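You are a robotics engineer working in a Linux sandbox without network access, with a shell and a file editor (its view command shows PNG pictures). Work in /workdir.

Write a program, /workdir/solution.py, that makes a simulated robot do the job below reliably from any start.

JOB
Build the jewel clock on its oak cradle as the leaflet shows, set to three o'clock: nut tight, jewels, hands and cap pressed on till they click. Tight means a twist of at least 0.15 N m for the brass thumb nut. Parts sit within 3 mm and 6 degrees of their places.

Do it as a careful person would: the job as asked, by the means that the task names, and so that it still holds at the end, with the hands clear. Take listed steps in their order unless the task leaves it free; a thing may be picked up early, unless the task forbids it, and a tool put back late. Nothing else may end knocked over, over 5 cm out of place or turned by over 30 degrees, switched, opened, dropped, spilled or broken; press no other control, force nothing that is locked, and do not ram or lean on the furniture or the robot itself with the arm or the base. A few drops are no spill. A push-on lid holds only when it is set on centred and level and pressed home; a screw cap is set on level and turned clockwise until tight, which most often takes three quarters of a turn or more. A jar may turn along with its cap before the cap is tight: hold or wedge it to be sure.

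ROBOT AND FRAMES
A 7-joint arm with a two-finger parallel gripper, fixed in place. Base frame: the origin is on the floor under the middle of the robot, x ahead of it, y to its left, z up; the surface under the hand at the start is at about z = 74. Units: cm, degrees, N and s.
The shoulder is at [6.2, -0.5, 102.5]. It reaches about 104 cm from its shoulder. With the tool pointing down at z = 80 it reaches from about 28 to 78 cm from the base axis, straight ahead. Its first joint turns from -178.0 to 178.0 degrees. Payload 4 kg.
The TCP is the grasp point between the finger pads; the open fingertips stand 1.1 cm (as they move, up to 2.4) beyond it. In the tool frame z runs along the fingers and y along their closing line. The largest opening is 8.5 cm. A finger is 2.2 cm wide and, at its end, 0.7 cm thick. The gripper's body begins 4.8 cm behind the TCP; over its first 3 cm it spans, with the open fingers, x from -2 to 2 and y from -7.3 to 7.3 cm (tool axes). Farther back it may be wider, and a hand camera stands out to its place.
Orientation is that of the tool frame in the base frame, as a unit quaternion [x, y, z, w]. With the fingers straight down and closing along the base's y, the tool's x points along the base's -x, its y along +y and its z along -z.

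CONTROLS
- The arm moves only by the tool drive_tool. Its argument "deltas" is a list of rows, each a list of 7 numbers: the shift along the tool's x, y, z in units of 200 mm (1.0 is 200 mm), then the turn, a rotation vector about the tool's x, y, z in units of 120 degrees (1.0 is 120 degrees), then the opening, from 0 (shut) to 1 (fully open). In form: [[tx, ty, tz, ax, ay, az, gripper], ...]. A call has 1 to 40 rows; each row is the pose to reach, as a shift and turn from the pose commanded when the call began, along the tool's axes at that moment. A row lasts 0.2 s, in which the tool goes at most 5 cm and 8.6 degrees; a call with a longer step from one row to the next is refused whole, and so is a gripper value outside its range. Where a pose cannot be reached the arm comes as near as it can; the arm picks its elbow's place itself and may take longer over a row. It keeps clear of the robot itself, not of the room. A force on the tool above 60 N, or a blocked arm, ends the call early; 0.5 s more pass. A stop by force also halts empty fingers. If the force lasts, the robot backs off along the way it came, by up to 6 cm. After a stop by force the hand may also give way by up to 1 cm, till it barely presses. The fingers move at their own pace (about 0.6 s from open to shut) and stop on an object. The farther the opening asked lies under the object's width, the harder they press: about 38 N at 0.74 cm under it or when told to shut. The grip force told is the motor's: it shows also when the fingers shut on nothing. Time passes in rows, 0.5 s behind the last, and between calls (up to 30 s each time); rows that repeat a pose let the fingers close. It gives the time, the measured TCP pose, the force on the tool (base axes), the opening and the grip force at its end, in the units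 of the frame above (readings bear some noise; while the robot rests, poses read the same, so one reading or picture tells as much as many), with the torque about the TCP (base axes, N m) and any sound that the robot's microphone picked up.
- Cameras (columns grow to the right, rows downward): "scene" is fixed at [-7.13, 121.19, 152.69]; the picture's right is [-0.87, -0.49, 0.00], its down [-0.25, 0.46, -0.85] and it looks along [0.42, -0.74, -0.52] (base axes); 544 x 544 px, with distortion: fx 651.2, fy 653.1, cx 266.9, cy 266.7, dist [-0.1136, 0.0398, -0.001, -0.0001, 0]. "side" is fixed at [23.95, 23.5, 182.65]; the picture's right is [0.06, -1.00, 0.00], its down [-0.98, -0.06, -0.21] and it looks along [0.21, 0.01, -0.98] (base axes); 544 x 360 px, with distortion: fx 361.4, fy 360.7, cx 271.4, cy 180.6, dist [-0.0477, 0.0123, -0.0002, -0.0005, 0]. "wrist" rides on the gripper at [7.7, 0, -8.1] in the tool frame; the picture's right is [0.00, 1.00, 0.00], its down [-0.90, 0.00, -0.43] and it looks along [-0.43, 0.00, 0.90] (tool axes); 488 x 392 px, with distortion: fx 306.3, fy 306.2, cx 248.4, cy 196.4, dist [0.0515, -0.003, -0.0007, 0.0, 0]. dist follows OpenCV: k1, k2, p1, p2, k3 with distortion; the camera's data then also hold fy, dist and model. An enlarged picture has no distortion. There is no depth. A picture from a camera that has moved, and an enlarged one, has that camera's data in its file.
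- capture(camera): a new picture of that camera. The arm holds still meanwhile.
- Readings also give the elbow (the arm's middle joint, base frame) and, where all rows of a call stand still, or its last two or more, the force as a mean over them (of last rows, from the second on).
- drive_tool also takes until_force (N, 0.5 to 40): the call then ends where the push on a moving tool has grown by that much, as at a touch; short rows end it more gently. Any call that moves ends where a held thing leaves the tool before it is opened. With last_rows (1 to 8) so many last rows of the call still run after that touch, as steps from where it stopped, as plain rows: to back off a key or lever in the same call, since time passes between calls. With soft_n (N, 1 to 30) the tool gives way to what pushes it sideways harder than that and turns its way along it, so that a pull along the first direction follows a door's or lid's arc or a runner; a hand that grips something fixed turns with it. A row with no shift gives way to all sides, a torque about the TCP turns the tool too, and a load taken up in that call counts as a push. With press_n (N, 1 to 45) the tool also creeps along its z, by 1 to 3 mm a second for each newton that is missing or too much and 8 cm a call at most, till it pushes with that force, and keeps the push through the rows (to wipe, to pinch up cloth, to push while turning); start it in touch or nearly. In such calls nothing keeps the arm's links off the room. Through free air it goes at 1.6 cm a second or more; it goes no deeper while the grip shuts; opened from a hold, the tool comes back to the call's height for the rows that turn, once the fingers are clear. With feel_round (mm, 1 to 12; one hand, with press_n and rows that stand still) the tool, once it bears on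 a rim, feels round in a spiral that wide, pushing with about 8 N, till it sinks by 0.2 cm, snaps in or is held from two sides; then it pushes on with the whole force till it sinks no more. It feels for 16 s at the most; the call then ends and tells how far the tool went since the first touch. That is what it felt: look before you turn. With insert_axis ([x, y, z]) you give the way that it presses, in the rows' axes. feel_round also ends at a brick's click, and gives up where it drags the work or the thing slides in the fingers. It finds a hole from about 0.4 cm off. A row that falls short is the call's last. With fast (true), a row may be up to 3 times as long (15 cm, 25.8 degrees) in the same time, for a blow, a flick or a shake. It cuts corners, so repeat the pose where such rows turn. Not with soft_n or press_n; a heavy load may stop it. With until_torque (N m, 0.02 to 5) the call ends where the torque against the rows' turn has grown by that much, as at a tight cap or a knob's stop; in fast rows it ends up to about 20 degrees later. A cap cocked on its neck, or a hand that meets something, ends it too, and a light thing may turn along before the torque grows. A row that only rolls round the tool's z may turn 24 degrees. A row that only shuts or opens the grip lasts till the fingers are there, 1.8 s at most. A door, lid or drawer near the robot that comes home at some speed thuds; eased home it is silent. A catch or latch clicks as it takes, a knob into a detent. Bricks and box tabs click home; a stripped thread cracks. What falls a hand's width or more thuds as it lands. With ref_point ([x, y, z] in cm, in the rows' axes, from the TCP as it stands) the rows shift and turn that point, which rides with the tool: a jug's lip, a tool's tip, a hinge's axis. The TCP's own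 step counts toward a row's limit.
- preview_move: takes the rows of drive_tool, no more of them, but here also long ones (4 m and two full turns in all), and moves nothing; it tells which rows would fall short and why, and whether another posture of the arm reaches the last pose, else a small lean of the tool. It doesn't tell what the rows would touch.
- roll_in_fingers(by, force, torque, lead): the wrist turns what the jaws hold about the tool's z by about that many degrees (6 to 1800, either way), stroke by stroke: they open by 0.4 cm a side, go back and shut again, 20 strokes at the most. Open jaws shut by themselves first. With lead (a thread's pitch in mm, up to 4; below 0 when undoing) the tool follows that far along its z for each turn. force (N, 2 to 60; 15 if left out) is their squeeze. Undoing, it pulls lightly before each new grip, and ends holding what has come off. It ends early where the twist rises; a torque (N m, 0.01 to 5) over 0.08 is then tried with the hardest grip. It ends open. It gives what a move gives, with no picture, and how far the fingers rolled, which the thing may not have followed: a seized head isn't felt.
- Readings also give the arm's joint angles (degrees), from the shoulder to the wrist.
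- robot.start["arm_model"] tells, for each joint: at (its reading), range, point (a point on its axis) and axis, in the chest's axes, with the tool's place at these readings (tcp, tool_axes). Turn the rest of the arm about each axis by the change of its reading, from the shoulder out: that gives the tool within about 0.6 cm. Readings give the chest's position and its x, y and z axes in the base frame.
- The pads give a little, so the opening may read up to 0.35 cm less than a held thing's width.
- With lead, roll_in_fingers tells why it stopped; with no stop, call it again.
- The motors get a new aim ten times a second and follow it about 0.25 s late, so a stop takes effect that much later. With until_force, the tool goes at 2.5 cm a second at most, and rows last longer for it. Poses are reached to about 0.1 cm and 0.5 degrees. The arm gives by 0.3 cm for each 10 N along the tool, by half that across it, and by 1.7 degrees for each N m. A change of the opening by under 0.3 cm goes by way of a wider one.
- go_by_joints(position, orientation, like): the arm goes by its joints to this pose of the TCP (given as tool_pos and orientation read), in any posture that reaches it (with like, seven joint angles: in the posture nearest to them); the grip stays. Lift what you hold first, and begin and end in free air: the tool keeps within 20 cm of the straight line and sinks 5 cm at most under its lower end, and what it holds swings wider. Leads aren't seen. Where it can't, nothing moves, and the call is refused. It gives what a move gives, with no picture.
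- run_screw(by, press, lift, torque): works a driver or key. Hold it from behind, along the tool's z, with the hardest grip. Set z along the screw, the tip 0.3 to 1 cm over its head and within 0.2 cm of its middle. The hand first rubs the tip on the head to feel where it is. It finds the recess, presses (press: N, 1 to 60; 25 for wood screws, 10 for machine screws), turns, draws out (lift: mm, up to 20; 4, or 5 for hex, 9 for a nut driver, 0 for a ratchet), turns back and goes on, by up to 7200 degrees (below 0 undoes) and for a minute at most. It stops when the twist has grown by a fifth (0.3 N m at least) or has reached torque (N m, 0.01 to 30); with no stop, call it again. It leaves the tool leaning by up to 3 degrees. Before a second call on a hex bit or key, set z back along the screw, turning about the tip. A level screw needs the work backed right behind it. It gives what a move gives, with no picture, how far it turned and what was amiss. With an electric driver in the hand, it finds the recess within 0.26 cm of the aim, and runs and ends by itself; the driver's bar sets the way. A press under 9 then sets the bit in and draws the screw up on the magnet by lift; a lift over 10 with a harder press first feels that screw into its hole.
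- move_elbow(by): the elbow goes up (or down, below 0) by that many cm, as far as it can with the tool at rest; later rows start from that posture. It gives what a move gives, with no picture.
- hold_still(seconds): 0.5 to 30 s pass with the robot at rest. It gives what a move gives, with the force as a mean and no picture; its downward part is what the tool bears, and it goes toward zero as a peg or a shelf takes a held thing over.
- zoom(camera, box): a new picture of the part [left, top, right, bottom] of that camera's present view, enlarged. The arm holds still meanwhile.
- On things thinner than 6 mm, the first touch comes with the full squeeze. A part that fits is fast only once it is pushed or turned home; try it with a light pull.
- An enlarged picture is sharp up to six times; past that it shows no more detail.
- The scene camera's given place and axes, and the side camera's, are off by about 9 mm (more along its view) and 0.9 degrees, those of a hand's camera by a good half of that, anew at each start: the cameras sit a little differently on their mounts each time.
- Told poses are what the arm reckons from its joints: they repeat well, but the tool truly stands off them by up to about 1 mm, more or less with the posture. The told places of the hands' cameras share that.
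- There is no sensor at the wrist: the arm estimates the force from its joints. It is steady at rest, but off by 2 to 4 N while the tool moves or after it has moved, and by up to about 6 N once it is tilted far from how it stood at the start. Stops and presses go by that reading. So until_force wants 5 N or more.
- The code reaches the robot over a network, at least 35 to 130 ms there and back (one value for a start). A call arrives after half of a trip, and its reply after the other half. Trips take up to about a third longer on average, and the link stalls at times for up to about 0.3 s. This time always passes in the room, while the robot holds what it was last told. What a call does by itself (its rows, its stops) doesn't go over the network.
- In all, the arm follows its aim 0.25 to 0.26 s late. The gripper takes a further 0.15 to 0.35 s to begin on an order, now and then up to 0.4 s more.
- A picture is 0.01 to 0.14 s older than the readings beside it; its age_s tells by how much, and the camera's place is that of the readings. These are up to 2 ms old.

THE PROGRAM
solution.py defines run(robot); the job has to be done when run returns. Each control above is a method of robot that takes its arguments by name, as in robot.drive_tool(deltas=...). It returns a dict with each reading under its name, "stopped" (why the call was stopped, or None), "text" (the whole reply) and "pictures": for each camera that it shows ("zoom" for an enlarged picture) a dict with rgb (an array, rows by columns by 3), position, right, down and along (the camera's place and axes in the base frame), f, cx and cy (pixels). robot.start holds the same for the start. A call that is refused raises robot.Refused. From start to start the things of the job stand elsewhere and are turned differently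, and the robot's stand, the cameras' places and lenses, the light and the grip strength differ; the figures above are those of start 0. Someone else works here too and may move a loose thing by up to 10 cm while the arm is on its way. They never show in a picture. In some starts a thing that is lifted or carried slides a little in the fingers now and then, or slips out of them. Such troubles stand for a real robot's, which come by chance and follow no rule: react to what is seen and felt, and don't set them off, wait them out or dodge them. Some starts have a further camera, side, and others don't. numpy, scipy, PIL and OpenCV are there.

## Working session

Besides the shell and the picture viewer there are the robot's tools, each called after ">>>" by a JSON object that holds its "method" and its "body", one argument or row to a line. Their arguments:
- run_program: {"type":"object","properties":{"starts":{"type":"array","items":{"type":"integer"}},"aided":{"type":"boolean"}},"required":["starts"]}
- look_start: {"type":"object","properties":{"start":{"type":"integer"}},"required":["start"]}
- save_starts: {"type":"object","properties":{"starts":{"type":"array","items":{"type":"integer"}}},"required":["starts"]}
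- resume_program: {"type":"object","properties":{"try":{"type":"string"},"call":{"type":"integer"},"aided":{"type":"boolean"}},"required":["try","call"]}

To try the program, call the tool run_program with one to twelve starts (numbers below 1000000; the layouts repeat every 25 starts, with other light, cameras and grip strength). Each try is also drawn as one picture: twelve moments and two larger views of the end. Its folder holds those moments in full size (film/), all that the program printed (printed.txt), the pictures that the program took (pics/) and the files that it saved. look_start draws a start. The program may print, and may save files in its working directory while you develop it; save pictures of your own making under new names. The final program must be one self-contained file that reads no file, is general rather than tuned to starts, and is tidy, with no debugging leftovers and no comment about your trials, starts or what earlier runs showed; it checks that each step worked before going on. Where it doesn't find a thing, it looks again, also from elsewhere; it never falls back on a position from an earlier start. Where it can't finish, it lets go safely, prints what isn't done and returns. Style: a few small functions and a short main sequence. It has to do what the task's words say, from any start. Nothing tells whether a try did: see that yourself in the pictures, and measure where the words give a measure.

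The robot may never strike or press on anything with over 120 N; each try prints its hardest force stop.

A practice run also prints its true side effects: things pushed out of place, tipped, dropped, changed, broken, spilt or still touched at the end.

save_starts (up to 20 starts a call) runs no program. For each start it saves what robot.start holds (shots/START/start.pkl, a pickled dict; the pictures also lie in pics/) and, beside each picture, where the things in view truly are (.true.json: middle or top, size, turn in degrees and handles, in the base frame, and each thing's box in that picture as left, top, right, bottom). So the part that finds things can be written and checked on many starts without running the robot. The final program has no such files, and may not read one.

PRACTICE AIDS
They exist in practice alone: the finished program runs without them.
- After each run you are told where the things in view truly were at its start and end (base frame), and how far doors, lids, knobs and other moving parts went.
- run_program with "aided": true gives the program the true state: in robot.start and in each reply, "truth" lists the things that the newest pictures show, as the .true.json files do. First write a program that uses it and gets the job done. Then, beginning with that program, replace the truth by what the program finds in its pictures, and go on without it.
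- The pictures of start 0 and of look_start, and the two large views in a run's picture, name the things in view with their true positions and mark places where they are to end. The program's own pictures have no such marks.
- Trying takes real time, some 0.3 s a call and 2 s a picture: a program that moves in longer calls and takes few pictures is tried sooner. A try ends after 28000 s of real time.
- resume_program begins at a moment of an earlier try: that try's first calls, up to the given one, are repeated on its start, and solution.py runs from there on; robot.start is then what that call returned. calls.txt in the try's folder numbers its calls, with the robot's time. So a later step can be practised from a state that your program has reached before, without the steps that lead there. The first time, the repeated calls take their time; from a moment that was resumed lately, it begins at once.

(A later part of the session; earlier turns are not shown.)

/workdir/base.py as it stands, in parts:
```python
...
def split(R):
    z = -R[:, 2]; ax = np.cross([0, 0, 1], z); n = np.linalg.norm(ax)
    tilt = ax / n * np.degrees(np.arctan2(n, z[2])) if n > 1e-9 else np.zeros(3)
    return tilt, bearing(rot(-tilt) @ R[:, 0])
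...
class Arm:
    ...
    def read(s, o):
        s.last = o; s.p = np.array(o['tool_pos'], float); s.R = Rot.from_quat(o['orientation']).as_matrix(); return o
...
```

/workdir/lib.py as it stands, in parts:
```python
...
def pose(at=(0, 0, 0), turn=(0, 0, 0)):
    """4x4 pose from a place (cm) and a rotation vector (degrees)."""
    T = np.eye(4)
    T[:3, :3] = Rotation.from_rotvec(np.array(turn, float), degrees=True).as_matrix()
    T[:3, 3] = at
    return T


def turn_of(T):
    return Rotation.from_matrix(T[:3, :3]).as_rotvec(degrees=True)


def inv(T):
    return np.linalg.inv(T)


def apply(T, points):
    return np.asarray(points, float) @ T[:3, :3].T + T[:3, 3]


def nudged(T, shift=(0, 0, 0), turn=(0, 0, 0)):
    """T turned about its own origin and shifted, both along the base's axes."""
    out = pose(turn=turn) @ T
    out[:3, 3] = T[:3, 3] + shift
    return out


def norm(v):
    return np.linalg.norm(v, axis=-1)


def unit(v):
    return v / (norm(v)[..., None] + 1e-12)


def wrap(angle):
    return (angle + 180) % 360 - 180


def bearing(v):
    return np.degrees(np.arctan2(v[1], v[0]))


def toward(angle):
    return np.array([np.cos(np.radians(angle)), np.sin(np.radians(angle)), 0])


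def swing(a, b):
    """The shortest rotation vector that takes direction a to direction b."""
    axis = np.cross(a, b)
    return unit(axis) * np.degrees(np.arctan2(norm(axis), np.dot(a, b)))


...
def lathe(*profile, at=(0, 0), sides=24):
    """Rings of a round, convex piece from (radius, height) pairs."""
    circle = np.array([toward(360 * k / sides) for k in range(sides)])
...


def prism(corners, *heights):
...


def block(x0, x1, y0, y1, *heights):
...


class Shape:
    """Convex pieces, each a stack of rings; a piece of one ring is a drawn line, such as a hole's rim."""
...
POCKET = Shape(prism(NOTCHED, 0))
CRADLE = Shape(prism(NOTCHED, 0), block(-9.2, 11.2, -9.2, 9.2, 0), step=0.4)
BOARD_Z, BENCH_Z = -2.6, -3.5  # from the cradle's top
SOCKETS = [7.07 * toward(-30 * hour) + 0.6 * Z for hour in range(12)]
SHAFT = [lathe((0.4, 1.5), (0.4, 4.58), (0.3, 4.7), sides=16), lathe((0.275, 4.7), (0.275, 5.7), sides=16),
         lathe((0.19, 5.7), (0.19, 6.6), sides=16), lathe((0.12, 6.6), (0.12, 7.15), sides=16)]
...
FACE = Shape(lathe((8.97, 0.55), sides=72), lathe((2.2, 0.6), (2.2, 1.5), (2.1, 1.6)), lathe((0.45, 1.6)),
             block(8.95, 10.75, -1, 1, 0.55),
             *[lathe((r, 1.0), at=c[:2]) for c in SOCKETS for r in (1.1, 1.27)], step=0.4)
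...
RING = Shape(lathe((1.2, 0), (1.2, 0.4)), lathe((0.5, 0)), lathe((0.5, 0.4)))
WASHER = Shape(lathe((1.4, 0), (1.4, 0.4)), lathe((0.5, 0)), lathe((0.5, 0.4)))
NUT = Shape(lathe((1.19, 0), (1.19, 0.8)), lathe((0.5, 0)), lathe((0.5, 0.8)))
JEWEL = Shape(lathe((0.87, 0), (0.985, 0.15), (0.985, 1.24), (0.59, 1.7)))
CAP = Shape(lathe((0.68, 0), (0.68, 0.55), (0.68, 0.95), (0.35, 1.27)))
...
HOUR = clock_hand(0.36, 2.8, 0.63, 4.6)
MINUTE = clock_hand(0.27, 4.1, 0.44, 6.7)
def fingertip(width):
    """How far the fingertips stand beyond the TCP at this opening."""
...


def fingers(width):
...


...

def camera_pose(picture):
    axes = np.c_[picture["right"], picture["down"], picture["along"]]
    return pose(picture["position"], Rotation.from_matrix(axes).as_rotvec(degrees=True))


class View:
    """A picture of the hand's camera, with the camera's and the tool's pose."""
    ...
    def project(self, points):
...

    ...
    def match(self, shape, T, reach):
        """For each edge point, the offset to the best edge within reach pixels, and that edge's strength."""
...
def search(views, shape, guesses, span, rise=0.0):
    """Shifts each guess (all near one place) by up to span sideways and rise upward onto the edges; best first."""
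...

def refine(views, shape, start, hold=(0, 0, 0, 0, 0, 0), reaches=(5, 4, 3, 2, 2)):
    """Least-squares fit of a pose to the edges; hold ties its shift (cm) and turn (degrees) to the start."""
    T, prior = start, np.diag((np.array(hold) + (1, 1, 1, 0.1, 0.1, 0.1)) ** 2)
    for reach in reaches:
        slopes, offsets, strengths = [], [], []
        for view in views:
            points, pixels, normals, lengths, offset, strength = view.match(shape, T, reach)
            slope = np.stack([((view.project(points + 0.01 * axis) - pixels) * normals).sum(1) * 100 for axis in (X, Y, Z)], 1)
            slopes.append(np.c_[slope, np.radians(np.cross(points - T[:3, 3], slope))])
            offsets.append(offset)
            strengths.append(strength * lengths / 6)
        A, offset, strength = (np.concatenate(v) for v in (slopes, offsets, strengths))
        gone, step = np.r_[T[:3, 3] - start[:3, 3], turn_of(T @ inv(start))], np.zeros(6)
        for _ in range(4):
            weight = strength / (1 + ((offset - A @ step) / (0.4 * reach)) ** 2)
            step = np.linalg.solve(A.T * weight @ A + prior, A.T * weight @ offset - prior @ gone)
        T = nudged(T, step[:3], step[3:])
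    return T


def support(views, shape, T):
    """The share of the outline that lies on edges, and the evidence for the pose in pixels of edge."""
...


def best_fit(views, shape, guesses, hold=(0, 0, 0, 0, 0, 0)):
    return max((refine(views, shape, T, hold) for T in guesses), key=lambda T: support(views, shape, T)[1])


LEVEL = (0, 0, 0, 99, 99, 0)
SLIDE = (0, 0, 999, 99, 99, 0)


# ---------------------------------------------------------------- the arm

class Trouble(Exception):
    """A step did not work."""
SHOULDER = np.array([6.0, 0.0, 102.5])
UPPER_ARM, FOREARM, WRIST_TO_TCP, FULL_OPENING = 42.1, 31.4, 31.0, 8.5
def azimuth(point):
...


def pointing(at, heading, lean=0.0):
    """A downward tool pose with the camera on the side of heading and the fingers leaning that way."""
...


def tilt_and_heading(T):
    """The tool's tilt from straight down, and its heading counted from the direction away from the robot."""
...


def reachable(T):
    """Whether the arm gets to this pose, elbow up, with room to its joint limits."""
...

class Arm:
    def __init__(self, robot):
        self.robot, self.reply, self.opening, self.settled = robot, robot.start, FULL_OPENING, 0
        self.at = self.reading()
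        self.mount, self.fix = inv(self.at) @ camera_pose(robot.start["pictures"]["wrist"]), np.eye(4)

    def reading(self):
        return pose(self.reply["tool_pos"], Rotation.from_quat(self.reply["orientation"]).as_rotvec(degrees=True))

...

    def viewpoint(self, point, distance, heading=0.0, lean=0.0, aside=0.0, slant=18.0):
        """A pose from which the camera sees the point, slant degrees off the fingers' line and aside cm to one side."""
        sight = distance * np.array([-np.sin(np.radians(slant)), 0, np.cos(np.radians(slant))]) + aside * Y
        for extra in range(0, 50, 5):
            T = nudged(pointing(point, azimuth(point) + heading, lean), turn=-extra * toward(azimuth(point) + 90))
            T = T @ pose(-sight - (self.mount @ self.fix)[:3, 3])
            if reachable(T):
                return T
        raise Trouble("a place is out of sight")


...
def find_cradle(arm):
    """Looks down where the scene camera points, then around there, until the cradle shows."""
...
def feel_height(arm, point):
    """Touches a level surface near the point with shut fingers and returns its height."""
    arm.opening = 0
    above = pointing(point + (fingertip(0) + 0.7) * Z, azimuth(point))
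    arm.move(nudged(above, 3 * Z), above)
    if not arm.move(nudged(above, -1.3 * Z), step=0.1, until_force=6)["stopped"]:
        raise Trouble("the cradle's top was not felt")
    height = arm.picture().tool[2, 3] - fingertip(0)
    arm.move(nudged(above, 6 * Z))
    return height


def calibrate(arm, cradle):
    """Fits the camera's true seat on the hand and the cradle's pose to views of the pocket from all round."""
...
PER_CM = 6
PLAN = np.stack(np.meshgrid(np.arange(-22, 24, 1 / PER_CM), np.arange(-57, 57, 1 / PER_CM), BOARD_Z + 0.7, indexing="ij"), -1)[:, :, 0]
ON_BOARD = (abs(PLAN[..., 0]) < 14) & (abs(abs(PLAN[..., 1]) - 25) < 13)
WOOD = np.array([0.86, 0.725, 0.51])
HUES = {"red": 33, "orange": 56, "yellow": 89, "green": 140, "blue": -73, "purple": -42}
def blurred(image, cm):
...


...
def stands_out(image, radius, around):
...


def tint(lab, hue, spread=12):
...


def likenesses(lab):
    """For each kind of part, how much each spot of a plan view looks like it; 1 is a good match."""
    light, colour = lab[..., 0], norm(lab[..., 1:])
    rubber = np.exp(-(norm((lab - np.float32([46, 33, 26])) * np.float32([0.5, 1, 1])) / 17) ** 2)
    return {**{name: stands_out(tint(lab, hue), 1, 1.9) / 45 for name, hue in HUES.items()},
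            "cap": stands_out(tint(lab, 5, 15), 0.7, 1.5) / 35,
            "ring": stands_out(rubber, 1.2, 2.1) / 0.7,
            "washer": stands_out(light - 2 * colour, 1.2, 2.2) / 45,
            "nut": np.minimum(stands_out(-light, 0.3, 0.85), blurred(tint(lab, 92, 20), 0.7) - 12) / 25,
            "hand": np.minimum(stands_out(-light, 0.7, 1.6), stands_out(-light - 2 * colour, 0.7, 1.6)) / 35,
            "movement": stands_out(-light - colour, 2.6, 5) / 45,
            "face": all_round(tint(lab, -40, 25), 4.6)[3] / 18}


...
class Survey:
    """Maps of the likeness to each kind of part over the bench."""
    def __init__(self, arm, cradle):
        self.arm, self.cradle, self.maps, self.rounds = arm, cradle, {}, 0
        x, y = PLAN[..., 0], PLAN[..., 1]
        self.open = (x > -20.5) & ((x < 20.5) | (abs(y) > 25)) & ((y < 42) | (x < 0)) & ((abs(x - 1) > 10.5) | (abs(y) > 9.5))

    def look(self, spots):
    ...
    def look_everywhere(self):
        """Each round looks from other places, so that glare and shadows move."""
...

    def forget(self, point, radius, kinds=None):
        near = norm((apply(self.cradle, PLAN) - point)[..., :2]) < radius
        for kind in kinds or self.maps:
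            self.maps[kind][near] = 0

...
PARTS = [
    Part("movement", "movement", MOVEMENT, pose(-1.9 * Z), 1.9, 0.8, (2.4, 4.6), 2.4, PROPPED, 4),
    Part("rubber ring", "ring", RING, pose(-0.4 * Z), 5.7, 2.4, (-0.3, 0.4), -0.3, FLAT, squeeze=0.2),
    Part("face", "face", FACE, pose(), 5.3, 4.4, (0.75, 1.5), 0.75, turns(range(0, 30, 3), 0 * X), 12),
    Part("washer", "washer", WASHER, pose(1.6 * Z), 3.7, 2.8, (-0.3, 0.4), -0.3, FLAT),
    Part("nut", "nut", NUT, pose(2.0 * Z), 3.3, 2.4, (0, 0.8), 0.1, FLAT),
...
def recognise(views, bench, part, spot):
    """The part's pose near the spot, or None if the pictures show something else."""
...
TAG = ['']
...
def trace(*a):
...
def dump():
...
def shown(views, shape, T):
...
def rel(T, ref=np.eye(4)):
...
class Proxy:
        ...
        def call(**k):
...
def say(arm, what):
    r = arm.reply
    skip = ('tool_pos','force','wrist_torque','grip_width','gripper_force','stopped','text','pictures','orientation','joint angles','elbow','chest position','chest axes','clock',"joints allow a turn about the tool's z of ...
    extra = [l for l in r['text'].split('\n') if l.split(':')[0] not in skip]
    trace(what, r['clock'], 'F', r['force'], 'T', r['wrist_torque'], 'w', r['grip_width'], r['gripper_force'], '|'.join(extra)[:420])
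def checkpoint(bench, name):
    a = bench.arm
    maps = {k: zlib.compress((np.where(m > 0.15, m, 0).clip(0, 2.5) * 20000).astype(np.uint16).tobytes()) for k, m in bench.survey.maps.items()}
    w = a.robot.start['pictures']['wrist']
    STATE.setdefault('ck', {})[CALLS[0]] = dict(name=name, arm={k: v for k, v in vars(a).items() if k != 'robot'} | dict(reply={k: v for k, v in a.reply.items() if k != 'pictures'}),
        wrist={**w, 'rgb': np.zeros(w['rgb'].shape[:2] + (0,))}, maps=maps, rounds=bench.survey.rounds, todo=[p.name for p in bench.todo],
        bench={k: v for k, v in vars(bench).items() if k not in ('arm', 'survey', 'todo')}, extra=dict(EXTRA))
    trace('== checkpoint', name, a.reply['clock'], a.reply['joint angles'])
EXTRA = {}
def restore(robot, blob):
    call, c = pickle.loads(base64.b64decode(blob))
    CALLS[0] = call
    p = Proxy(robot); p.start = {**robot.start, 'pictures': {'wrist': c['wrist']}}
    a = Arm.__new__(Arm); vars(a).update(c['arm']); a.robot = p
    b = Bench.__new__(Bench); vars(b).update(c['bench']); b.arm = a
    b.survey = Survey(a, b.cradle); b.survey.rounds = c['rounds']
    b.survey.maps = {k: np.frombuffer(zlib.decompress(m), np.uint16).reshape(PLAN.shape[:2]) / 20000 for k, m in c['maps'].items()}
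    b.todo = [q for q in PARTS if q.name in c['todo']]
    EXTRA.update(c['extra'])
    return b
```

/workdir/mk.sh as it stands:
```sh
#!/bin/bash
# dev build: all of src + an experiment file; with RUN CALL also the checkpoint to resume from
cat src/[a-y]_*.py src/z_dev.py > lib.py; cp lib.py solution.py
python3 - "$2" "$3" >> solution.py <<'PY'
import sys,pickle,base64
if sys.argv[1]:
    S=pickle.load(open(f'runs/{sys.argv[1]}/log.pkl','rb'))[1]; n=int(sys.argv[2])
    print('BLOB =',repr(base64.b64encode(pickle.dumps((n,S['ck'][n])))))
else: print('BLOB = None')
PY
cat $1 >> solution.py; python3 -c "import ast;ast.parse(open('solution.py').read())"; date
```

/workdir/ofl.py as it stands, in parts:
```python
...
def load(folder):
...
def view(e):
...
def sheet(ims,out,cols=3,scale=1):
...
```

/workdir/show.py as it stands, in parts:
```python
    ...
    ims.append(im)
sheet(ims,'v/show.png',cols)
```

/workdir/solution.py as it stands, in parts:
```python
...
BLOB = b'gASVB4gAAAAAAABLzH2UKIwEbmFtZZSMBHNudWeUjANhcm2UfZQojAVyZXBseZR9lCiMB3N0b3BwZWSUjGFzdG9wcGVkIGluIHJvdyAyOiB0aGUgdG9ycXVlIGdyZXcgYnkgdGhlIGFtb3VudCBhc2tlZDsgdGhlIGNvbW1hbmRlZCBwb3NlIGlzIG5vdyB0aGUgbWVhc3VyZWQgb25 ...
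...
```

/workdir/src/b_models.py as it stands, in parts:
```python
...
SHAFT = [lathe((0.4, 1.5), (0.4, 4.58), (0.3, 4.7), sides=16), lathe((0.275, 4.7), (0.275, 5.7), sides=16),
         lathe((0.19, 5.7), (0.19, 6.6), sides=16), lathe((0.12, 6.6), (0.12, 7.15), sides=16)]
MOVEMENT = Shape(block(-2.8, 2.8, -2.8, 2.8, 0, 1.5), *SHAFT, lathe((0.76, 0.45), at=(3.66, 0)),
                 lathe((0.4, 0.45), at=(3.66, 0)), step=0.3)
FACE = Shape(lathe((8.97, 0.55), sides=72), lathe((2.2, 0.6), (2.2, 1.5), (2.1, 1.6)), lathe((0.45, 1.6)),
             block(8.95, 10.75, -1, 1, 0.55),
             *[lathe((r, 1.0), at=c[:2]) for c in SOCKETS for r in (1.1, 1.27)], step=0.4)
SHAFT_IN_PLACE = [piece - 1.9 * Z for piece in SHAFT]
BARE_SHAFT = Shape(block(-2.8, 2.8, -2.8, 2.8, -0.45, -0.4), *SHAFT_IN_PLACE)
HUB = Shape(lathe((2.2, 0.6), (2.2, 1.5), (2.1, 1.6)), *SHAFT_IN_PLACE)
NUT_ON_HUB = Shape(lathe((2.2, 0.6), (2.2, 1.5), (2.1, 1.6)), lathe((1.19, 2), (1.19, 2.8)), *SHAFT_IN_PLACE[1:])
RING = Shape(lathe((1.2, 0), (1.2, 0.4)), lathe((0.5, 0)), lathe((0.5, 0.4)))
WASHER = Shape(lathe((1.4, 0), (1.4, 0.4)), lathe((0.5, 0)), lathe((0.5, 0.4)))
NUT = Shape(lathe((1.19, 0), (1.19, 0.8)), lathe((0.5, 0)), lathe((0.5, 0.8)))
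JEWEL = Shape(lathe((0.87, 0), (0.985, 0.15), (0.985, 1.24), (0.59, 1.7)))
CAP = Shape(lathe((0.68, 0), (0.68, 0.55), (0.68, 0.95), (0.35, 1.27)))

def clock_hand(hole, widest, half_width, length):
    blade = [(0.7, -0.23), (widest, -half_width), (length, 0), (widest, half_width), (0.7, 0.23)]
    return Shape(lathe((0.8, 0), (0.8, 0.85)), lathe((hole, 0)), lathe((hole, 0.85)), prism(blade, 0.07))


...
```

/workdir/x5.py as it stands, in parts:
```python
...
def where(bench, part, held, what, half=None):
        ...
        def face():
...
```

```bash
cd /workdir && cat > t9.py <<'E'
from ofl import *
import lib, sys; lib.trace=lambda *a:None
from functools import lru_cache
@lru_cache(20)
def LL(s): return load(f'runs/012_start{s}')[0]
def rings(shape, insts, key, reach=2.5, zprior=20):
    rows=[]; keys={}
    for i,(vs,T) in enumerate(insts):
        for v in vs:
            pts,px,nm,ln,off,st=v.match(shape,T,reach)
            loc=apply(inv(T),pts); ks,rad=key(loc); rad=rad@T[:3,:3].T
            J=lambda d:((v.project(pts+0.01*d)-px)*nm).sum(1)*100
            for k,a,b,x,y,o,s,l in zip(ks,J(rad),J(Z),J(X),J(Y),off,st,ln): rows.append((keys.setdefault(k,len(keys)),i,a,b,x,y,o,s,l))
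    R=np.array(rows); K=len(keys); n=len(insts); A=np.zeros((len(R),2*K+3*n)); j=np.arange(len(R)); k=R[:,0].astype(int); i=R[:,1].astype(int)
    A[j,2*k]=R[:,2]; A[j,2*k+1]=R[:,3]; A[j,2*K+3*i]=R[:,4]; A[j,2*K+3*i+1]=R[:,5]; A[j,2*K+3*i+2]=R[:,3]
    P=np.diag([4]*(2*K)+[1,1,zprior**2]*n); x=np.zeros(A.shape[1])
    for _ in range(6):
        w=R[:,7]*R[:,8]/6/(1+((R[:,6]-A@x)/1.0)**2); x=np.linalg.solve(A.T*w@A+P,A.T*w@R[:,6])
    for kk,m in sorted(keys.items(),key=lambda t:str(t[0])):
        sel=k==m; res=(R[:,6]-A@x)[sel]
        if sel.sum()>30: print('  ',kk,'n',sel.sum(),'dr %.3f dz %.3f'%(x[2*m],x[2*m+1]),'strength %.2f hit %.2f'%(R[sel,7].mean(),(R[sel,7]*np.exp(-.5*(res/1.3)**2)).mean()))
    print('   inst z sd',x[2*K+2::3].std().round(3))
def round_key(shape):
    zs={round(z,3) for z in shape.corners[:,2]}
    def key(loc):
        r=norm(loc[:,:2]); rad=unit(loc*(1,1,0)); ks=[]
        for p,rr,d in zip(loc,r,rad):
            z=round(p[2],3); q=rr; 
            if shape is FACE and 5<rr<8.6:
                c=min(SOCKETS,key=lambda c:norm((c-p)[:2])); q=norm((p-c)[:2]); d[:]=unit((p-c)*(1,1,0))
            if shape in (HOUR,MINUTE) and z==0.07 or shape is FACE and rr>8.99: ks.append(('blade',)); continue
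            ks.append((round(q*20+.1)/20,z) if z in zs else ('wall',round(q*5)/5))
        return ks,rad
    return key
def load_inst(kind,shape):
    out=[]
    for s,ns,T in pickle.load(open(f'v/inst_{kind}.pkl','rb'))[:40]:
        vs=[view(LL(s)[n]) for n in ns]; out.append((vs,refine(vs,shape,T,SLIDE)))
    return out
if __name__=='__main__':
    for kind,shape in [('ring',RING),('washer',WASHER),('nut',NUT),('cap',CAP),('red',JEWEL),('hour hand',HOUR),('minute hand',MINUTE),('face',FACE)]:
        if len(sys.argv)>1 and kind not in sys.argv[1:]: continue
        print(kind); rings(shape,load_inst(kind,shape),round_key(shape))
E
python3 t9.py
```

```text
ring
   ('wall', 1.2) n 120 dr 0.002 dz -0.000 strength 0.88 hit 0.85
   (0.5, np.float64(0.4)) n 480 dr -0.003 dz -0.009 strength 0.92 hit 0.80
   (1.2, np.float64(0.0)) n 459 dr -0.002 dz -0.030 strength 0.92 hit 0.86
   (1.2, np.float64(0.4)) n 960 dr 0.005 dz -0.051 strength 0.93 hit 0.88
   inst z sd 0.027
washer
   ('wall', 1.4) n 120 dr 0.001 dz -0.000 strength 0.86 hit 0.75
   (0.5, np.float64(0.4)) n 480 dr 0.005 dz 0.003 strength 0.88 hit 0.75
   (1.4, np.float64(0.0)) n 446 dr 0.002 dz -0.023 strength 0.90 hit 0.76
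   (1.4, np.float64(0.4)) n 960 dr 0.004 dz -0.109 strength 0.72 hit 0.62
   inst z sd 0.035
nut
   ('wall', 1.2) n 160 dr 0.005 dz 0.001 strength 0.93 hit 0.62
   (0.5, np.float64(0.8)) n 384 dr -0.000 dz 0.019 strength 0.78 hit 0.56
   (1.2, np.float64(0.0)) n 352 dr 0.000 dz -0.030 strength 0.79 hit 0.56
   (1.2, np.float64(0.8)) n 768 dr -0.003 dz 0.007 strength 0.84 hit 0.64
   inst z sd 0.025
cap
   ('wall', 0.6) n 280 dr -0.009 dz -0.000 strength 0.78 hit 0.60
   (0.35, np.float64(1.27)) n 480 dr -0.002 dz -0.011 strength 0.67 hit 0.61
   (0.7, np.float64(0.0)) n 238 dr -0.002 dz -0.022 strength 0.81 hit 0.72
   (0.7, np.float64(0.55)) n 238 dr -0.007 dz -0.019 strength 0.81 hit 0.63
   (0.7, np.float64(0.95)) n 480 dr -0.002 dz -0.000 strength 0.88 hit 0.76
   inst z sd 0.057
red
   ('wall', 1.0) n 1120 dr -0.001 dz -0.000 strength 0.88 hit 0.65
   (0.6, np.float64(1.7)) n 1920 dr 0.003 dz -0.034 strength 0.79 hit 0.72
   (1.0, np.float64(0.15)) n 1878 dr 0.004 dz -0.014 strength 0.86 hit 0.72
   (1.0, np.float64(1.24)) n 3840 dr 0.002 dz -0.009 strength 0.93 hit 0.79
   inst z sd 0.042
hour hand
   ('blade',) n 840 dr -0.024 dz -0.057 strength 0.96 hit 0.89
   ('wall', 0.8) n 192 dr -0.011 dz -0.000 strength 0.94 hit 0.81
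   (0.35, np.float64(0.85)) n 384 dr 0.005 dz -0.019 strength 0.85 hit 0.76
   (0.8, np.float64(0.0)) n 187 dr -0.025 dz -0.106 strength 0.87 hit 0.76
   (0.8, np.float64(0.85)) n 384 dr -0.011 dz -0.035 strength 0.92 hit 0.76
   inst z sd 0.062
minute hand
   ('blade',) n 1262 dr -0.075 dz -0.022 strength 0.96 hit 0.90
   ('wall', 0.8) n 192 dr -0.012 dz -0.000 strength 0.91 hit 0.79
   (0.25, np.float64(0.85)) n 384 dr 0.002 dz 0.003 strength 0.86 hit 0.75
   (0.8, np.float64(0.0)) n 184 dr -0.022 dz -0.095 strength 0.82 hit 0.73
   (0.8, np.float64(0.85)) n 384 dr -0.007 dz -0.032 strength 0.91 hit 0.78
   inst z sd 0.079
face
   ('blade',) n 300 dr 0.057 dz -0.120 strength 0.94 hit 0.76
   ('wall', 2.2) n 80 dr -0.073 dz 0.001 strength 0.93 hit 0.84
   (0.45, np.float64(1.6)) n 480 dr -0.015 dz 0.038 strength 0.99 hit 0.97
   (1.1, np.float64(1.0)) n 5760 dr -0.019 dz 0.055 strength 0.98 hit 0.85
   (1.25, np.float64(1.0)) n 5760 dr 0.023 dz 0.029 strength 0.93 hit 0.80
   (2.1, np.float64(1.6)) n 480 dr 0.090 dz -0.011 strength 0.86 hit 0.76
   (2.2, np.float64(0.6)) n 211 dr 0.030 dz 0.015 strength 0.94 hit 0.77
   (2.2, np.float64(1.5)) n 480 dr -0.006 dz 0.099 strength 0.92 hit 0.79
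   (8.95, np.float64(0.55)) n 2936 dr 0.002 dz 0.030 strength 0.96 hit 0.92
   (9.0, np.float64(0.55)) n 40 dr -0.054 dz 0.075 strength 0.88 hit 0.83
   inst z sd 0.045
```

```bash
cd /workdir && python3 - <<'E'
from ofl import *
L,S=load('runs/014_start0'); L2,_=load('runs/014_start10'); L3,_=load('runs/013_start0')
ims=[]
def add(L,call,c,r):
    e=[e for e in L if e['call']==call][0]; im=cv2.imdecode(np.frombuffer(e['png'],np.uint8),1)[...,::-1].copy()
    im=(255*(im/255.)**0.6).astype(np.uint8)
    x,y=c; im=im[max(0,y-r):y+r,max(0,x-r):x+r]; im=cv2.resize(im,(400,400),interpolation=cv2.INTER_CUBIC); cv2.putText(im,f"c{call} {e['tag']}",(30,16),0,0.5,(255,255,255),1); ims.append(im)
add(L,108,(244,200),140); add(L,112,(244,250),90); add(L,130,(244,200),140); add(L,134,(244,240),90)
add(L,247,(244,200),70); add(L,251,(244,240),70); add(L,276,(244,200),70); add(L,280,(244,240),70)
add(L,311,(244,200),120); add(L,159,(244,200),140); add(L,112,(244,110),100); add(L,163,(244,170),170)
sheet(ims,'v/show.png',4,1)
E
```

```text
(no output)
```

View /workdir/v/show.png

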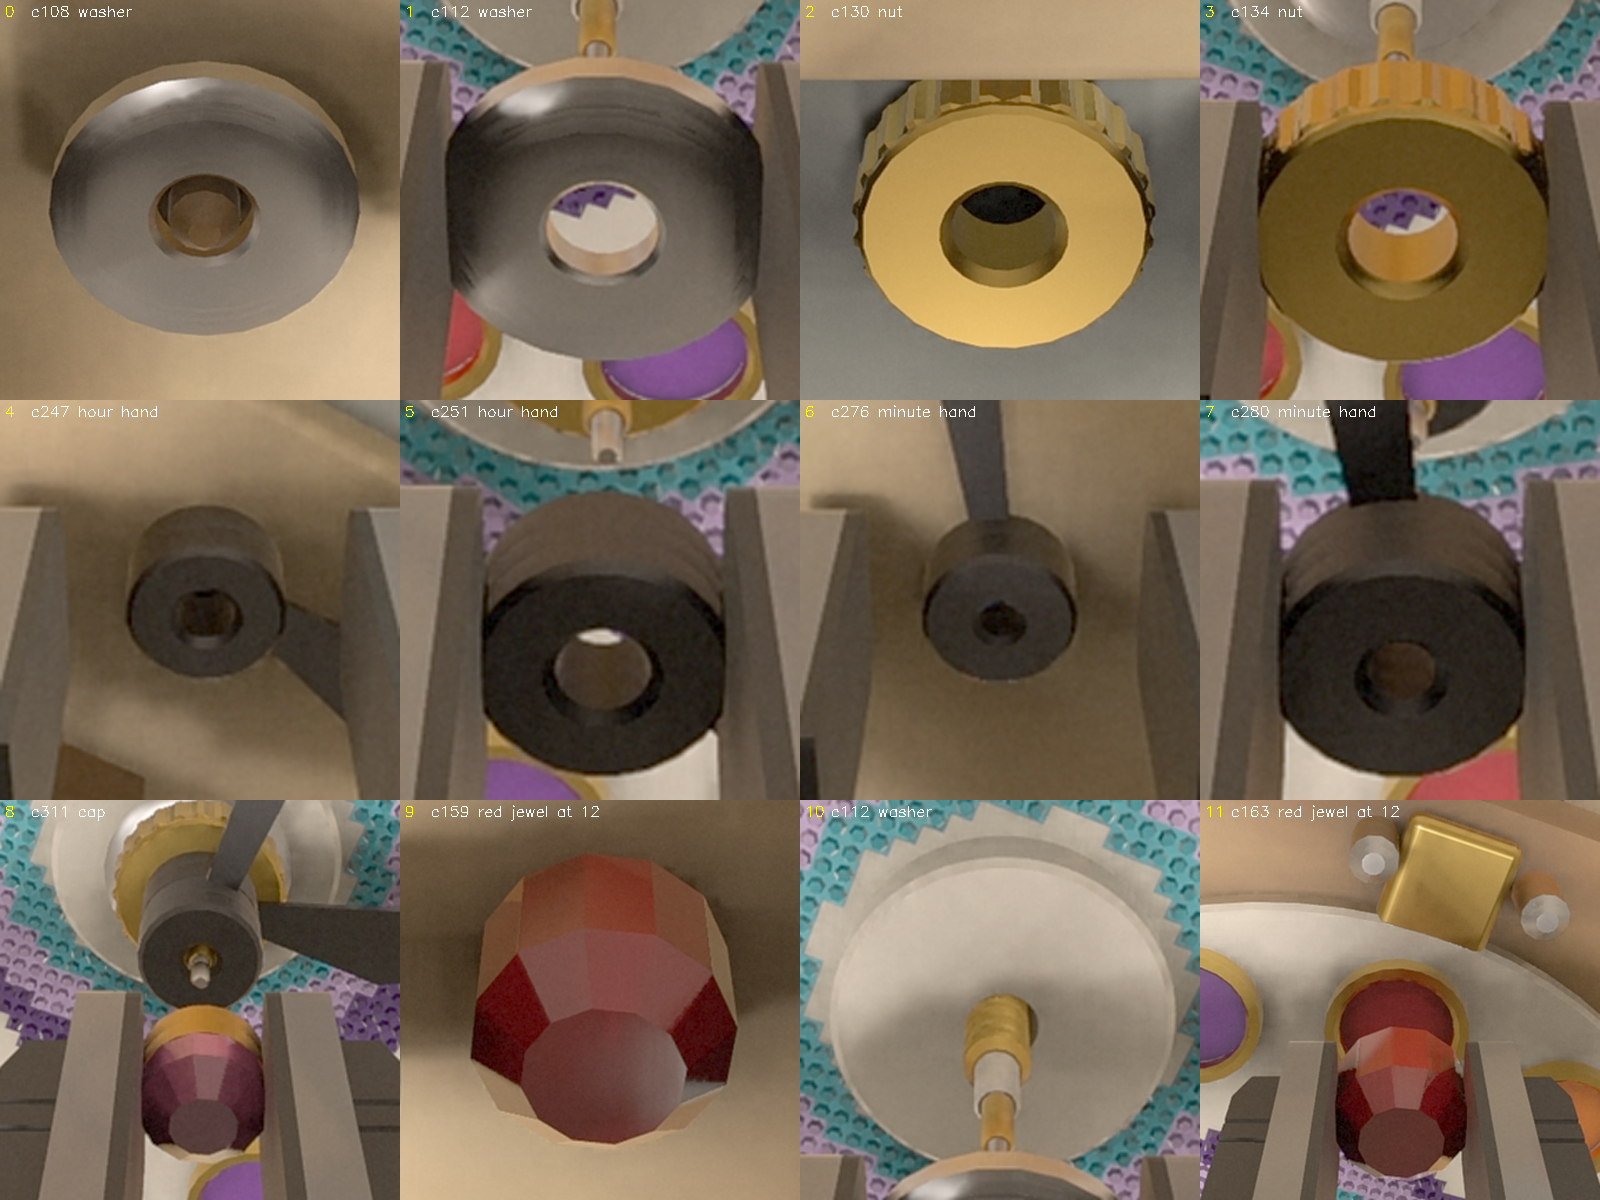

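```bash
cd /workdir && python3 - <<'E'
def sub(f,a,b,n=1):
    s=open(f).read(); assert a in s,(f,a); open(f,'w').write(s.replace(a,b,n))
f='src/b_models.py'
sub(f,'''FACE = Shape(lathe((8.97, 0.55), sides=72), lathe((2.2, 0.6), (2.2, 1.5), (2.1, 1.6)), lathe((0.45, 1.6)),
             block(8.95, 10.75, -1, 1, 0.55),
             *[lathe((r, 1.0), at=c[:2]) for c in SOCKETS for r in (1.1, 1.27)], step=0.4)''','''BOSS = lathe((2.22, 0.62), (2.2, 1.61))
FACE = Shape(lathe((8.97, 0.6), sides=72), BOSS, lathe((0.44, 1.62)), block(8.97, 10.8, -1, 1, 0.5),
             *[lathe((r, 1.07), at=c[:2]) for c in SOCKETS for r in (1.085, 1.29)], step=0.4)''')
sub(f,'HUB = Shape(lathe((2.2, 0.6), (2.2, 1.5), (2.1, 1.6)), *SHAFT','HUB = Shape(BOSS, *SHAFT')
sub(f,'NUT_ON_HUB = Shape(lathe((2.2, 0.6), (2.2, 1.5), (2.1, 1.6)),','NUT_ON_HUB = Shape(BOSS,')
sub(f,'RING = Shape(lathe((1.2, 0), (1.2, 0.4))','RING = Shape(lathe((1.2, 0), (1.2, 0.38))')
sub(f,'WASHER = Shape(lathe((1.4, 0), (1.4, 0.4)), lathe((0.5, 0)), lathe((0.5, 0.4)))','WASHER = Shape(lathe((1.4, 0), (1.4, 0.31), (0.5, 0.42)), lathe((0.5, 0)))')
sub(f,'lathe((0.8, 0), (0.8, 0.85)), lathe((hole, 0)), lathe((hole, 0.85)), prism(blade, 0.07)','lathe((0.79, 0), (0.79, 0.84)), lathe((hole, 0)), lathe((hole, 0.86)), prism(blade, 0.07)')
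sub(f,'CAP = Shape(lathe((0.68, 0), (0.68, 0.55), (0.68, 0.95), (0.35, 1.27)))','CAP = Shape(lathe((0.675, 0), (0.675, 0.55), (0.675, 0.97), (0.35, 1.28)))')
E
./mk.sh x3.py; cat > t10.py <<'E'
from t9 import *
def key(loc):
    ks=[];rad=unit(loc*(1,1,0))
    for p,d in zip(loc,rad):
        r=norm(p[:2]); z=round(p[2],2)
        if r<0.5: ks.append(('shaft',round(r,1),z if z in (1.5,4.58,4.7,5.7,6.6,7.15) else 'wall'))
        elif z==0.45: d[:]=unit((p-(3.66,0,0))*(1,1,0)); ks.append(('hanger',round(norm((p-(3.66,0,0))[:2]),1)))
        else:
            if z in (0,1.5): k=np.argmax(abs(p[:2])); d[:]=0; d[k]=np.sign(p[k])
            ks.append(('block',z if z in (0,1.5) else 'corner'))
    return ks,rad
I=load_inst('movement',MOVEMENT)
for r,calls in (('014_start0',(38,41)),('014_start10',(37,40)),('013_start0',(37,40))):
    L,S=load('runs/'+r); C=[c for c in S['ck'].values()][0]['bench']['cradle']
    vs=[view(e) for e in L[14:18]]
    import types; T=recognise(vs[:2],types.SimpleNamespace(cradle=C),PARTS[0],apply(C,{'014_start10':(-13.2,15.4,-1.9)}.get(r,(-7.6,39.2,-1.9))))
    I.append((vs,refine(vs,MOVEMENT,T,SLIDE)))
rings(MOVEMENT,I,key)
E
python3 t10.py; python3 - <<'E'
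import sys; sys.path.insert(0,'/workdir')
from ofl import *
L,S=load('runs/014_start10')
for c in S['calls']:
    if c[0] in (281,282,42,43): print(c[0],c[1],[l for l in c[3].split('\n') if l.split(':')[0] in('clock','tool_pos','grip_width','gripper_force') or 'stop' in l or 'heard' in l])
E
```

```text
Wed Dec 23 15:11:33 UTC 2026
   ('block', 'corner') n 221 dr -0.006 dz -0.003 strength 0.91 hit 0.78
   ('block', np.float64(0.0)) n 665 dr -0.006 dz 0.178 strength 0.80 hit 0.69
   ('block', np.float64(1.5)) n 1408 dr 0.004 dz 0.114 strength 0.92 hit 0.84
   ('hanger', np.float64(0.4)) n 476 dr -0.006 dz 0.099 strength 0.91 hit 0.70
   ('hanger', np.float64(0.8)) n 416 dr 0.015 dz 0.132 strength 0.81 hit 0.67
   ('hanger', np.float64(2.9)) n 31 dr -0.000 dz -0.000 strength 0.93 hit 0.81
   ('shaft', np.float64(0.1), 'wall') n 80 dr -0.007 dz -0.000 strength 0.90 hit 0.63
   ('shaft', np.float64(0.1), np.float64(6.6)) n 181 dr -0.023 dz 0.105 strength 0.76 hit 0.49
   ('shaft', np.float64(0.1), np.float64(7.15)) n 320 dr 0.005 dz 0.020 strength 0.84 hit 0.60
   ('shaft', np.float64(0.2), 'wall') n 120 dr -0.009 dz -0.005 strength 0.97 hit 0.78
   ('shaft', np.float64(0.2), np.float64(5.7)) n 171 dr -0.027 dz 0.063 strength 0.86 hit 0.57
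   ('shaft', np.float64(0.2), np.float64(6.6)) n 251 dr 0.008 dz 0.017 strength 0.74 hit 0.57
   ('shaft', np.float64(0.3), 'wall') n 120 dr -0.005 dz -0.002 strength 0.96 hit 0.81
   ('shaft', np.float64(0.3), np.float64(4.7)) n 367 dr -0.030 dz -0.029 strength 0.71 hit 0.38
   ('shaft', np.float64(0.3), np.float64(5.7)) n 241 dr 0.001 dz 0.074 strength 0.78 hit 0.63
   ('shaft', np.float64(0.4), 'wall') n 400 dr 0.004 dz -0.002 strength 0.95 hit 0.86
   ('shaft', np.float64(0.4), np.float64(1.5)) n 161 dr 0.003 dz 0.191 strength 0.96 hit 0.91
   ('shaft', np.float64(0.4), np.float64(4.58)) n 241 dr 0.013 dz 0.102 strength 0.79 hit 0.55
   inst z sd 0.044
42 drive_tool ['clock: 56.1', 'tool_pos: [25.79, 46.81, 82.21]', 'grip_width: 0.73', 'gripper_force: 30.9']
43 drive_tool ['clock: 62.2', 'tool_pos: [45.99, 45.35, 83.02]', 'grip_width: 0.73', 'gripper_force: 31.1']
281 drive_tool ['clock: 408.1', 'tool_pos: [71.7, 19.35, 80.05]', 'grip_width: 1.58', 'gripper_force: 22.6']
282 drive_tool ['clock: 411.2', 'tool_pos: [45.82, 45.62, 87.18]', 'grip_width: 0.76', 'gripper_force: 0.0', 'heard: thud', 'stopped in row 11: the held thing left the tool; the commanded pose is now the measured one']
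```

```bash
cd /workdir && mkdir -p old && cp -r src old/src_014 && python3 - <<'E'
def sub(f,a,b,n=1):
    s=open(f).read(); assert a in s,(f,a); open(f,'w').write(s.replace(a,b,n))
f='src/b_models.py'
s=open(f).read()
a=s.index('SHAFT = ['); b=s.index('RING = Shape')
s=s[:a]+'''SHAFT = [lathe((0.4, -0.35), (0.4, 2.68), (0.3, 2.78), sides=16), lathe((0.275, 2.78), (0.275, 3.77), sides=16),
         lathe((0.19, 3.77), (0.19, 4.65), sides=16), lathe((0.12, 4.65), (0.12, 5.18), sides=16)]
BOSS = lathe((2.22, 0.62), (2.2, 1.61))
BARE_SHAFT = Shape(block(-2.8, 2.8, -2.8, 2.8, -0.45, -0.4), *SHAFT)
SHAFT_IN_BOSS = Shape(BOSS, *SHAFT)
SHAFT_IN_NUT = Shape(BOSS, lathe((1.19, 2), (1.19, 2.8)), *SHAFT[1:])

MOVEMENT = Shape(block(-2.8, 2.8, -2.8, 2.8, 0.15, 1.6), *[piece + 2 * Z for piece in SHAFT],
                 lathe((0.77, 0.56), at=(3.66, 0)), lathe((0.4, 0.56), at=(3.66, 0)), step=0.3)
FACE = Shape(lathe((8.97, 0.6), sides=72), BOSS, lathe((0.44, 1.62)), block(8.97, 10.8, -1, 1, 0.5),
             *[lathe((r, 1.07), at=c[:2]) for c in SOCKETS for r in (1.085, 1.29)], step=0.4)
'''+s[b:]
open(f,'w').write(s)

f='src/c_vision.py'
sub(f,'''def refine(views, shape, start, hold=(0, 0, 0, 0, 0, 0), reaches=(5, 4, 3, 2, 2)):''','''def refine(views, shape, start, hold=FREE):''')
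sub(f,'for reach in reaches:\n        slopes','for reach in (5, 4, 3, 2, 2):\n        slopes')
sub(f,'guesses, hold=(0, 0, 0, 0, 0, 0)):','guesses, hold=FREE):')
sub(f,'''

LEVEL = (0, 0, 0, 99, 99, 0)
SLIDE = (0, 0, 999, 99, 99, 0)
''','''

def track(views, shape, guesses, span, hold):
    """Finds a shape again near where it should be; returns its pose and the share of its outline that shows."""
    T = best_fit(views, shape, search(views, shape, guesses, span)[:5], hold)
    return shown(views, shape, T), support(views, shape, T)[0]
''')
sub(f,'''def camera_pose(picture):''','''FREE, LEVEL, SLIDE = (0, 0, 0, 0, 0, 0), (0, 0, 0, 99, 99, 0), (0, 0, 999, 99, 99, 0)


def camera_pose(picture):''')

f='src/d_arm.py'
s=open(f).read()
a=s.index('class Arm:'); b=s.index('    def viewpoint')
s=s[:a]+'''def line_to(start, goal, step=4.6):
    """Poses along the straight line; the hand turns the way that keeps the wrist off its limit."""
    (tilt0, heading0), (tilt1, heading1) = tilt_and_heading(start), tilt_and_heading(goal)
    first, last = azimuth(start[:3, 3]), azimuth(goal[:3, 3])
    turn, line = heading1 - heading0 + wrap(last - first), (goal - start)[:3, 3]
    count = int(max(norm(line) / step, np.hypot(turn, norm(tilt1 - tilt0)) / 7.0)) + 1
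    return [nudged(pointing(start[:3, 3] + k * line, first + heading0 + k * turn), turn=tilt0 + k * (tilt1 - tilt0))
            for k in np.arange(1, count + 1) / count]


class Arm:
    def __init__(self, robot):
        self.robot, self.reply, self.opening, self.settled = robot, robot.start, FULL_OPENING, 0
        self.at = self.reading()
        self.mount, self.fix = inv(self.at) @ camera_pose(robot.start["pictures"]["wrist"]), np.eye(4)
        self.clicks = 0  # the catches heard to take, less those heard to let go

    def reading(self):
        return pose(self.reply["tool_pos"], Rotation.from_quat(self.reply["orientation"]).as_rotvec(degrees=True))

    @property
    def width(self):
        return self.reply["grip_width"]

    def ask(self, control, **arguments):
        try:
            reply = getattr(self.robot, control)(**arguments)
        except self.robot.Refused as refusal:
            raise Trouble(f"the robot refused a call ({refusal})") from refusal
        heard = " ".join(line for line in reply["text"].splitlines() if line.startswith("heard"))
        self.clicks += heard.count("snap") - heard.count("pop")
        return reply

    def note(self, reply, meant=None, in_touch=False):
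        """Keeps track of the commanded pose: readings are noisy, so in free air they only trim it."""
        self.reply = reply
        told = self.reading()
        if meant is not None and in_touch and not reply["stopped"]:
            self.at = meant
        elif meant is None or reply["stopped"] or norm((told - meant)[:3, 3]) > 0.3 or norm(turn_of(told @ inv(meant))) > 1.2:
            self.at, self.settled = told, 1
        else:
            self.settled += 1
            gain = max(0.15, 1 / self.settled)
            self.at = nudged(meant, gain * (told - meant)[:3, 3], gain * turn_of(told @ inv(meant)))

    def send(self, steps, meant, **options):
        """Drives through (shift, turn) steps in the tool's axes; returns whether a touch ended the call."""
        rows = [[*map(float, shift / 20), *map(float, turn / 120), float(self.opening / FULL_OPENING)] for shift, turn in steps]
        reply = self.ask("drive_tool", deltas=rows, **options)
        if not options and not reply["stopped"] and norm(reply["tool_pos"] - meant[:3, 3]) > 0.2:
            reply = self.ask("drive_tool", deltas=[[0] * 6 + rows[-1][6:]])  # lets the arm catch up
        self.note(reply, None if "press_n" in options else meant, bool(options))
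        if "left the tool" in reply["text"]:
            raise Trouble("it slipped out of the fingers")
        if reply["stopped"] and not options:
            raise Trouble(f"the arm was stopped ({reply['stopped']})")
        return bool(reply["stopped"])

    def drive(self, poses, **options):
        steps = [inv(self.at) @ T for T in poses]
        return self.send([(S[:3, 3], turn_of(S)) for S in steps], poses[-1], **options)

    def move(self, *goals, step=4.6, **options):
        poses = [T for start, goal in zip((self.at, *goals), goals) for T in line_to(start, goal, step)]
        while poses:
            turned = [k for k, T in enumerate(poses[:40]) if norm(turn_of(inv(self.at) @ T)) > 165]
            count = turned[0] if turned else 40
            if self.drive(poses[:count], **options):
                return True
            poses = poses[count:]
        return False

    def roll(self, angle, step=23.0, **options):
        """Turns about the fingers' line, clockwise when they point down."""
        angles = np.linspace(0, angle, int(abs(angle) / step) + 2)[1:]
        return self.send([(0 * Z, a * Z) for a in angles], self.at @ pose(turn=angle * Z), **options)

    def grip(self, opening):
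        self.opening = opening
        self.drive([self.at] * 2)

    def unwind(self, goal):
        """Goes by the joints to the plain elbow-up posture."""
        like = [azimuth(goal[:3, 3]), 20, 0, 85, 0, 70, tilt_and_heading(goal)[1]]
        self.note(self.ask("go_by_joints", position=goal[:3, 3].tolist(), like=[float(a) for a in like],
                           orientation=Rotation.from_matrix(goal[:3, :3]).as_quat().tolist()))

    def raise_elbow(self):
        if abs(self.reply["joint angles"][2]) > 35:
            self.note(self.ask("move_elbow", by=20))

    def picture(self, point=None, half=None):
        """A picture reaching half cm above and below the point, or the whole view."""
        wrist = self.robot.start["pictures"]["wrist"]
        size = np.array(wrist["rgb"].shape[1::-1], float)
        middle, reach = size / 2, size / 2
        if point is not None:
            q = apply(inv(self.at @ self.mount @ self.fix), point)
            reach = reach * np.clip(half / q[2] * wrist["f"] / reach[1], 1 / 6, 1)
            middle = np.clip(q[:2] / q[2] * wrist["f"] + (wrist["cx"], wrist["cy"]), reach, size - reach)
        reply = self.ask("zoom", camera="wrist", box=[*map(float, middle - reach), *map(float, middle + reach)])
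        view = View(reply["pictures"]["zoom"], self.mount, self.fix, self.width)
        if self.fix.any() and self.fix[0, 3]:  # once calibrated, a picture tells the tool's pose better than a reading
            self.at = nudged(self.at, 0.6 * (view.tool - self.at)[:3, 3], 0.3 * turn_of(view.tool @ inv(self.at)))
            self.settled = 5
        return view

'''.replace("self.fix.any() and ","")+s[b:]
open(f,'w').write(s)
sub('src/e_setup.py','''step=0.1, until_force=6)["stopped"]:''','''step=0.1, until_force=6):''')

f='src/f_survey.py'
sub(f,'''ON_BOARD = ''','''ON_CLOCK = (abs(PLAN[..., 0] - 1) < 10.5) & (abs(PLAN[..., 1]) < 9.5)
PLAN[ON_CLOCK, 2] = 1.3
ON_BOARD = ''')
sub(f,'''    return {**{name: stands_out(tint(lab, hue), 1, 1.9) / 45 for name, hue in HUES.items()},
''','''    jewels = {name: stands_out(tint(lab, hue), 1, 1.9) / 45 for name, hue in HUES.items()}
    peaks = {name: cv2.dilate(likeness, np.ones((PER_CM + 1,) * 2)) for name, likeness in jewels.items()}
    return {**{name: jewels[name] * (peaks[name] == np.max([*peaks.values()], 0)) for name in HUES},
''')
sub(f,''' & ((abs(x - 1) > 10.5) | (abs(y) > 9.5))''','')
s=open(f).read()
s=s[:s.index('    def forget')]+'''    def near(self, point, radius):
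        return norm((apply(self.cradle, PLAN) - point)[..., :2]) < radius

    def forget(self, point, radius):
        near = self.near(point, radius)
        for likeness in self.maps.values():
            likeness[near] = 0

    def expect(self, kind, point):
        self.maps[kind] = np.maximum(self.maps[kind], blurred(self.near(point, 0.5) * 6.0, 0.4))

    def spots(self, kind, least, lost_at=None):
        """The likely places of a kind of part, best first; those on the clock count only when a part has been lost."""
        likeness = self.maps[kind]
        peak = (likeness == cv2.dilate(likeness, np.ones((3 * PER_CM + 1,) * 2))) & (likeness > least)
        if lost_at is None:
            peak &= ~ON_CLOCK
        places = apply(self.cradle, PLAN[peak])
        remote = 0 if lost_at is None else norm((places - lost_at)[:, :2]) / 25
        return places[np.argsort(remote - likeness[peak])]
'''
open(f,'w').write(s)
E
cat > src/g_parts.py <<'E'


# ---------------------------------------------------------------- the parts, in the leaflet's order

@dataclass(eq=False)
class Part:
    name: str
    kind: str            # which map of the survey shows it
    shape: Shape
    turns: list          # the ways it may lie
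    seat: np.ndarray     # its place in the clock's frame
    mark: Shape          # what shows that place while the part hangs over it
    entry: float         # how far above its seat it comes free
    width: float         # across the round side that the fingers take
    side: tuple          # from where to where that side reaches, along the part's axis
    keep: float          # the fingers stay above this height of the part while they fit it
    folds: int = 0       # in how many turns about its axis it looks much the same; 0 if its turn is free
    short: float = 0     # how far above its seat it is let go
    shut: float = 0      # the opening asked while it is held
    straddle: float = 0  # the opening with which the fingertips press on its top
    clicks: bool = False

    @property
    def middle(self):
        return np.mean(self.side) * Z

    @property
    def radius(self):
        return norm(self.shape.corners[:, :2]).max()

    @property
    def corners(self):
        """The shape's corners and the middle of its foot."""
        return np.r_[self.shape.corners, [0 * Z]]


def turns(yaws, *tilts):
    return [pose(turn=yaw * Z) @ pose(turn=tilt) for tilt in tilts for yaw in yaws]


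def propped(yaws):
    return [tilt @ T for T in turns(yaws, 0 * X) for tilt in turns([0], 0 * X, 15 * X, -15 * X, 15 * Y, -15 * Y)]


FLAT = turns([0], 0 * X) + turns(range(0, 360, 15), 25 * Y, 90 * Y)
TUMBLED = turns([0], 0 * X, 180 * X) + turns(range(0, 360, 15), 90 * Y)
STREWN = turns(range(0, 360, 6), 0 * X, -18 * Y, 90 * X, -90 * X, 172 * Y)

PARTS = [
    Part("movement", "movement", MOVEMENT, propped(range(0, 90, 6)) + turns(range(0, 360, 6), 90 * X), pose(-2 * Z), POCKET,
         entry=2.0, width=0.8, side=(2.5, 4.6), keep=2.5, folds=4, straddle=1.3),
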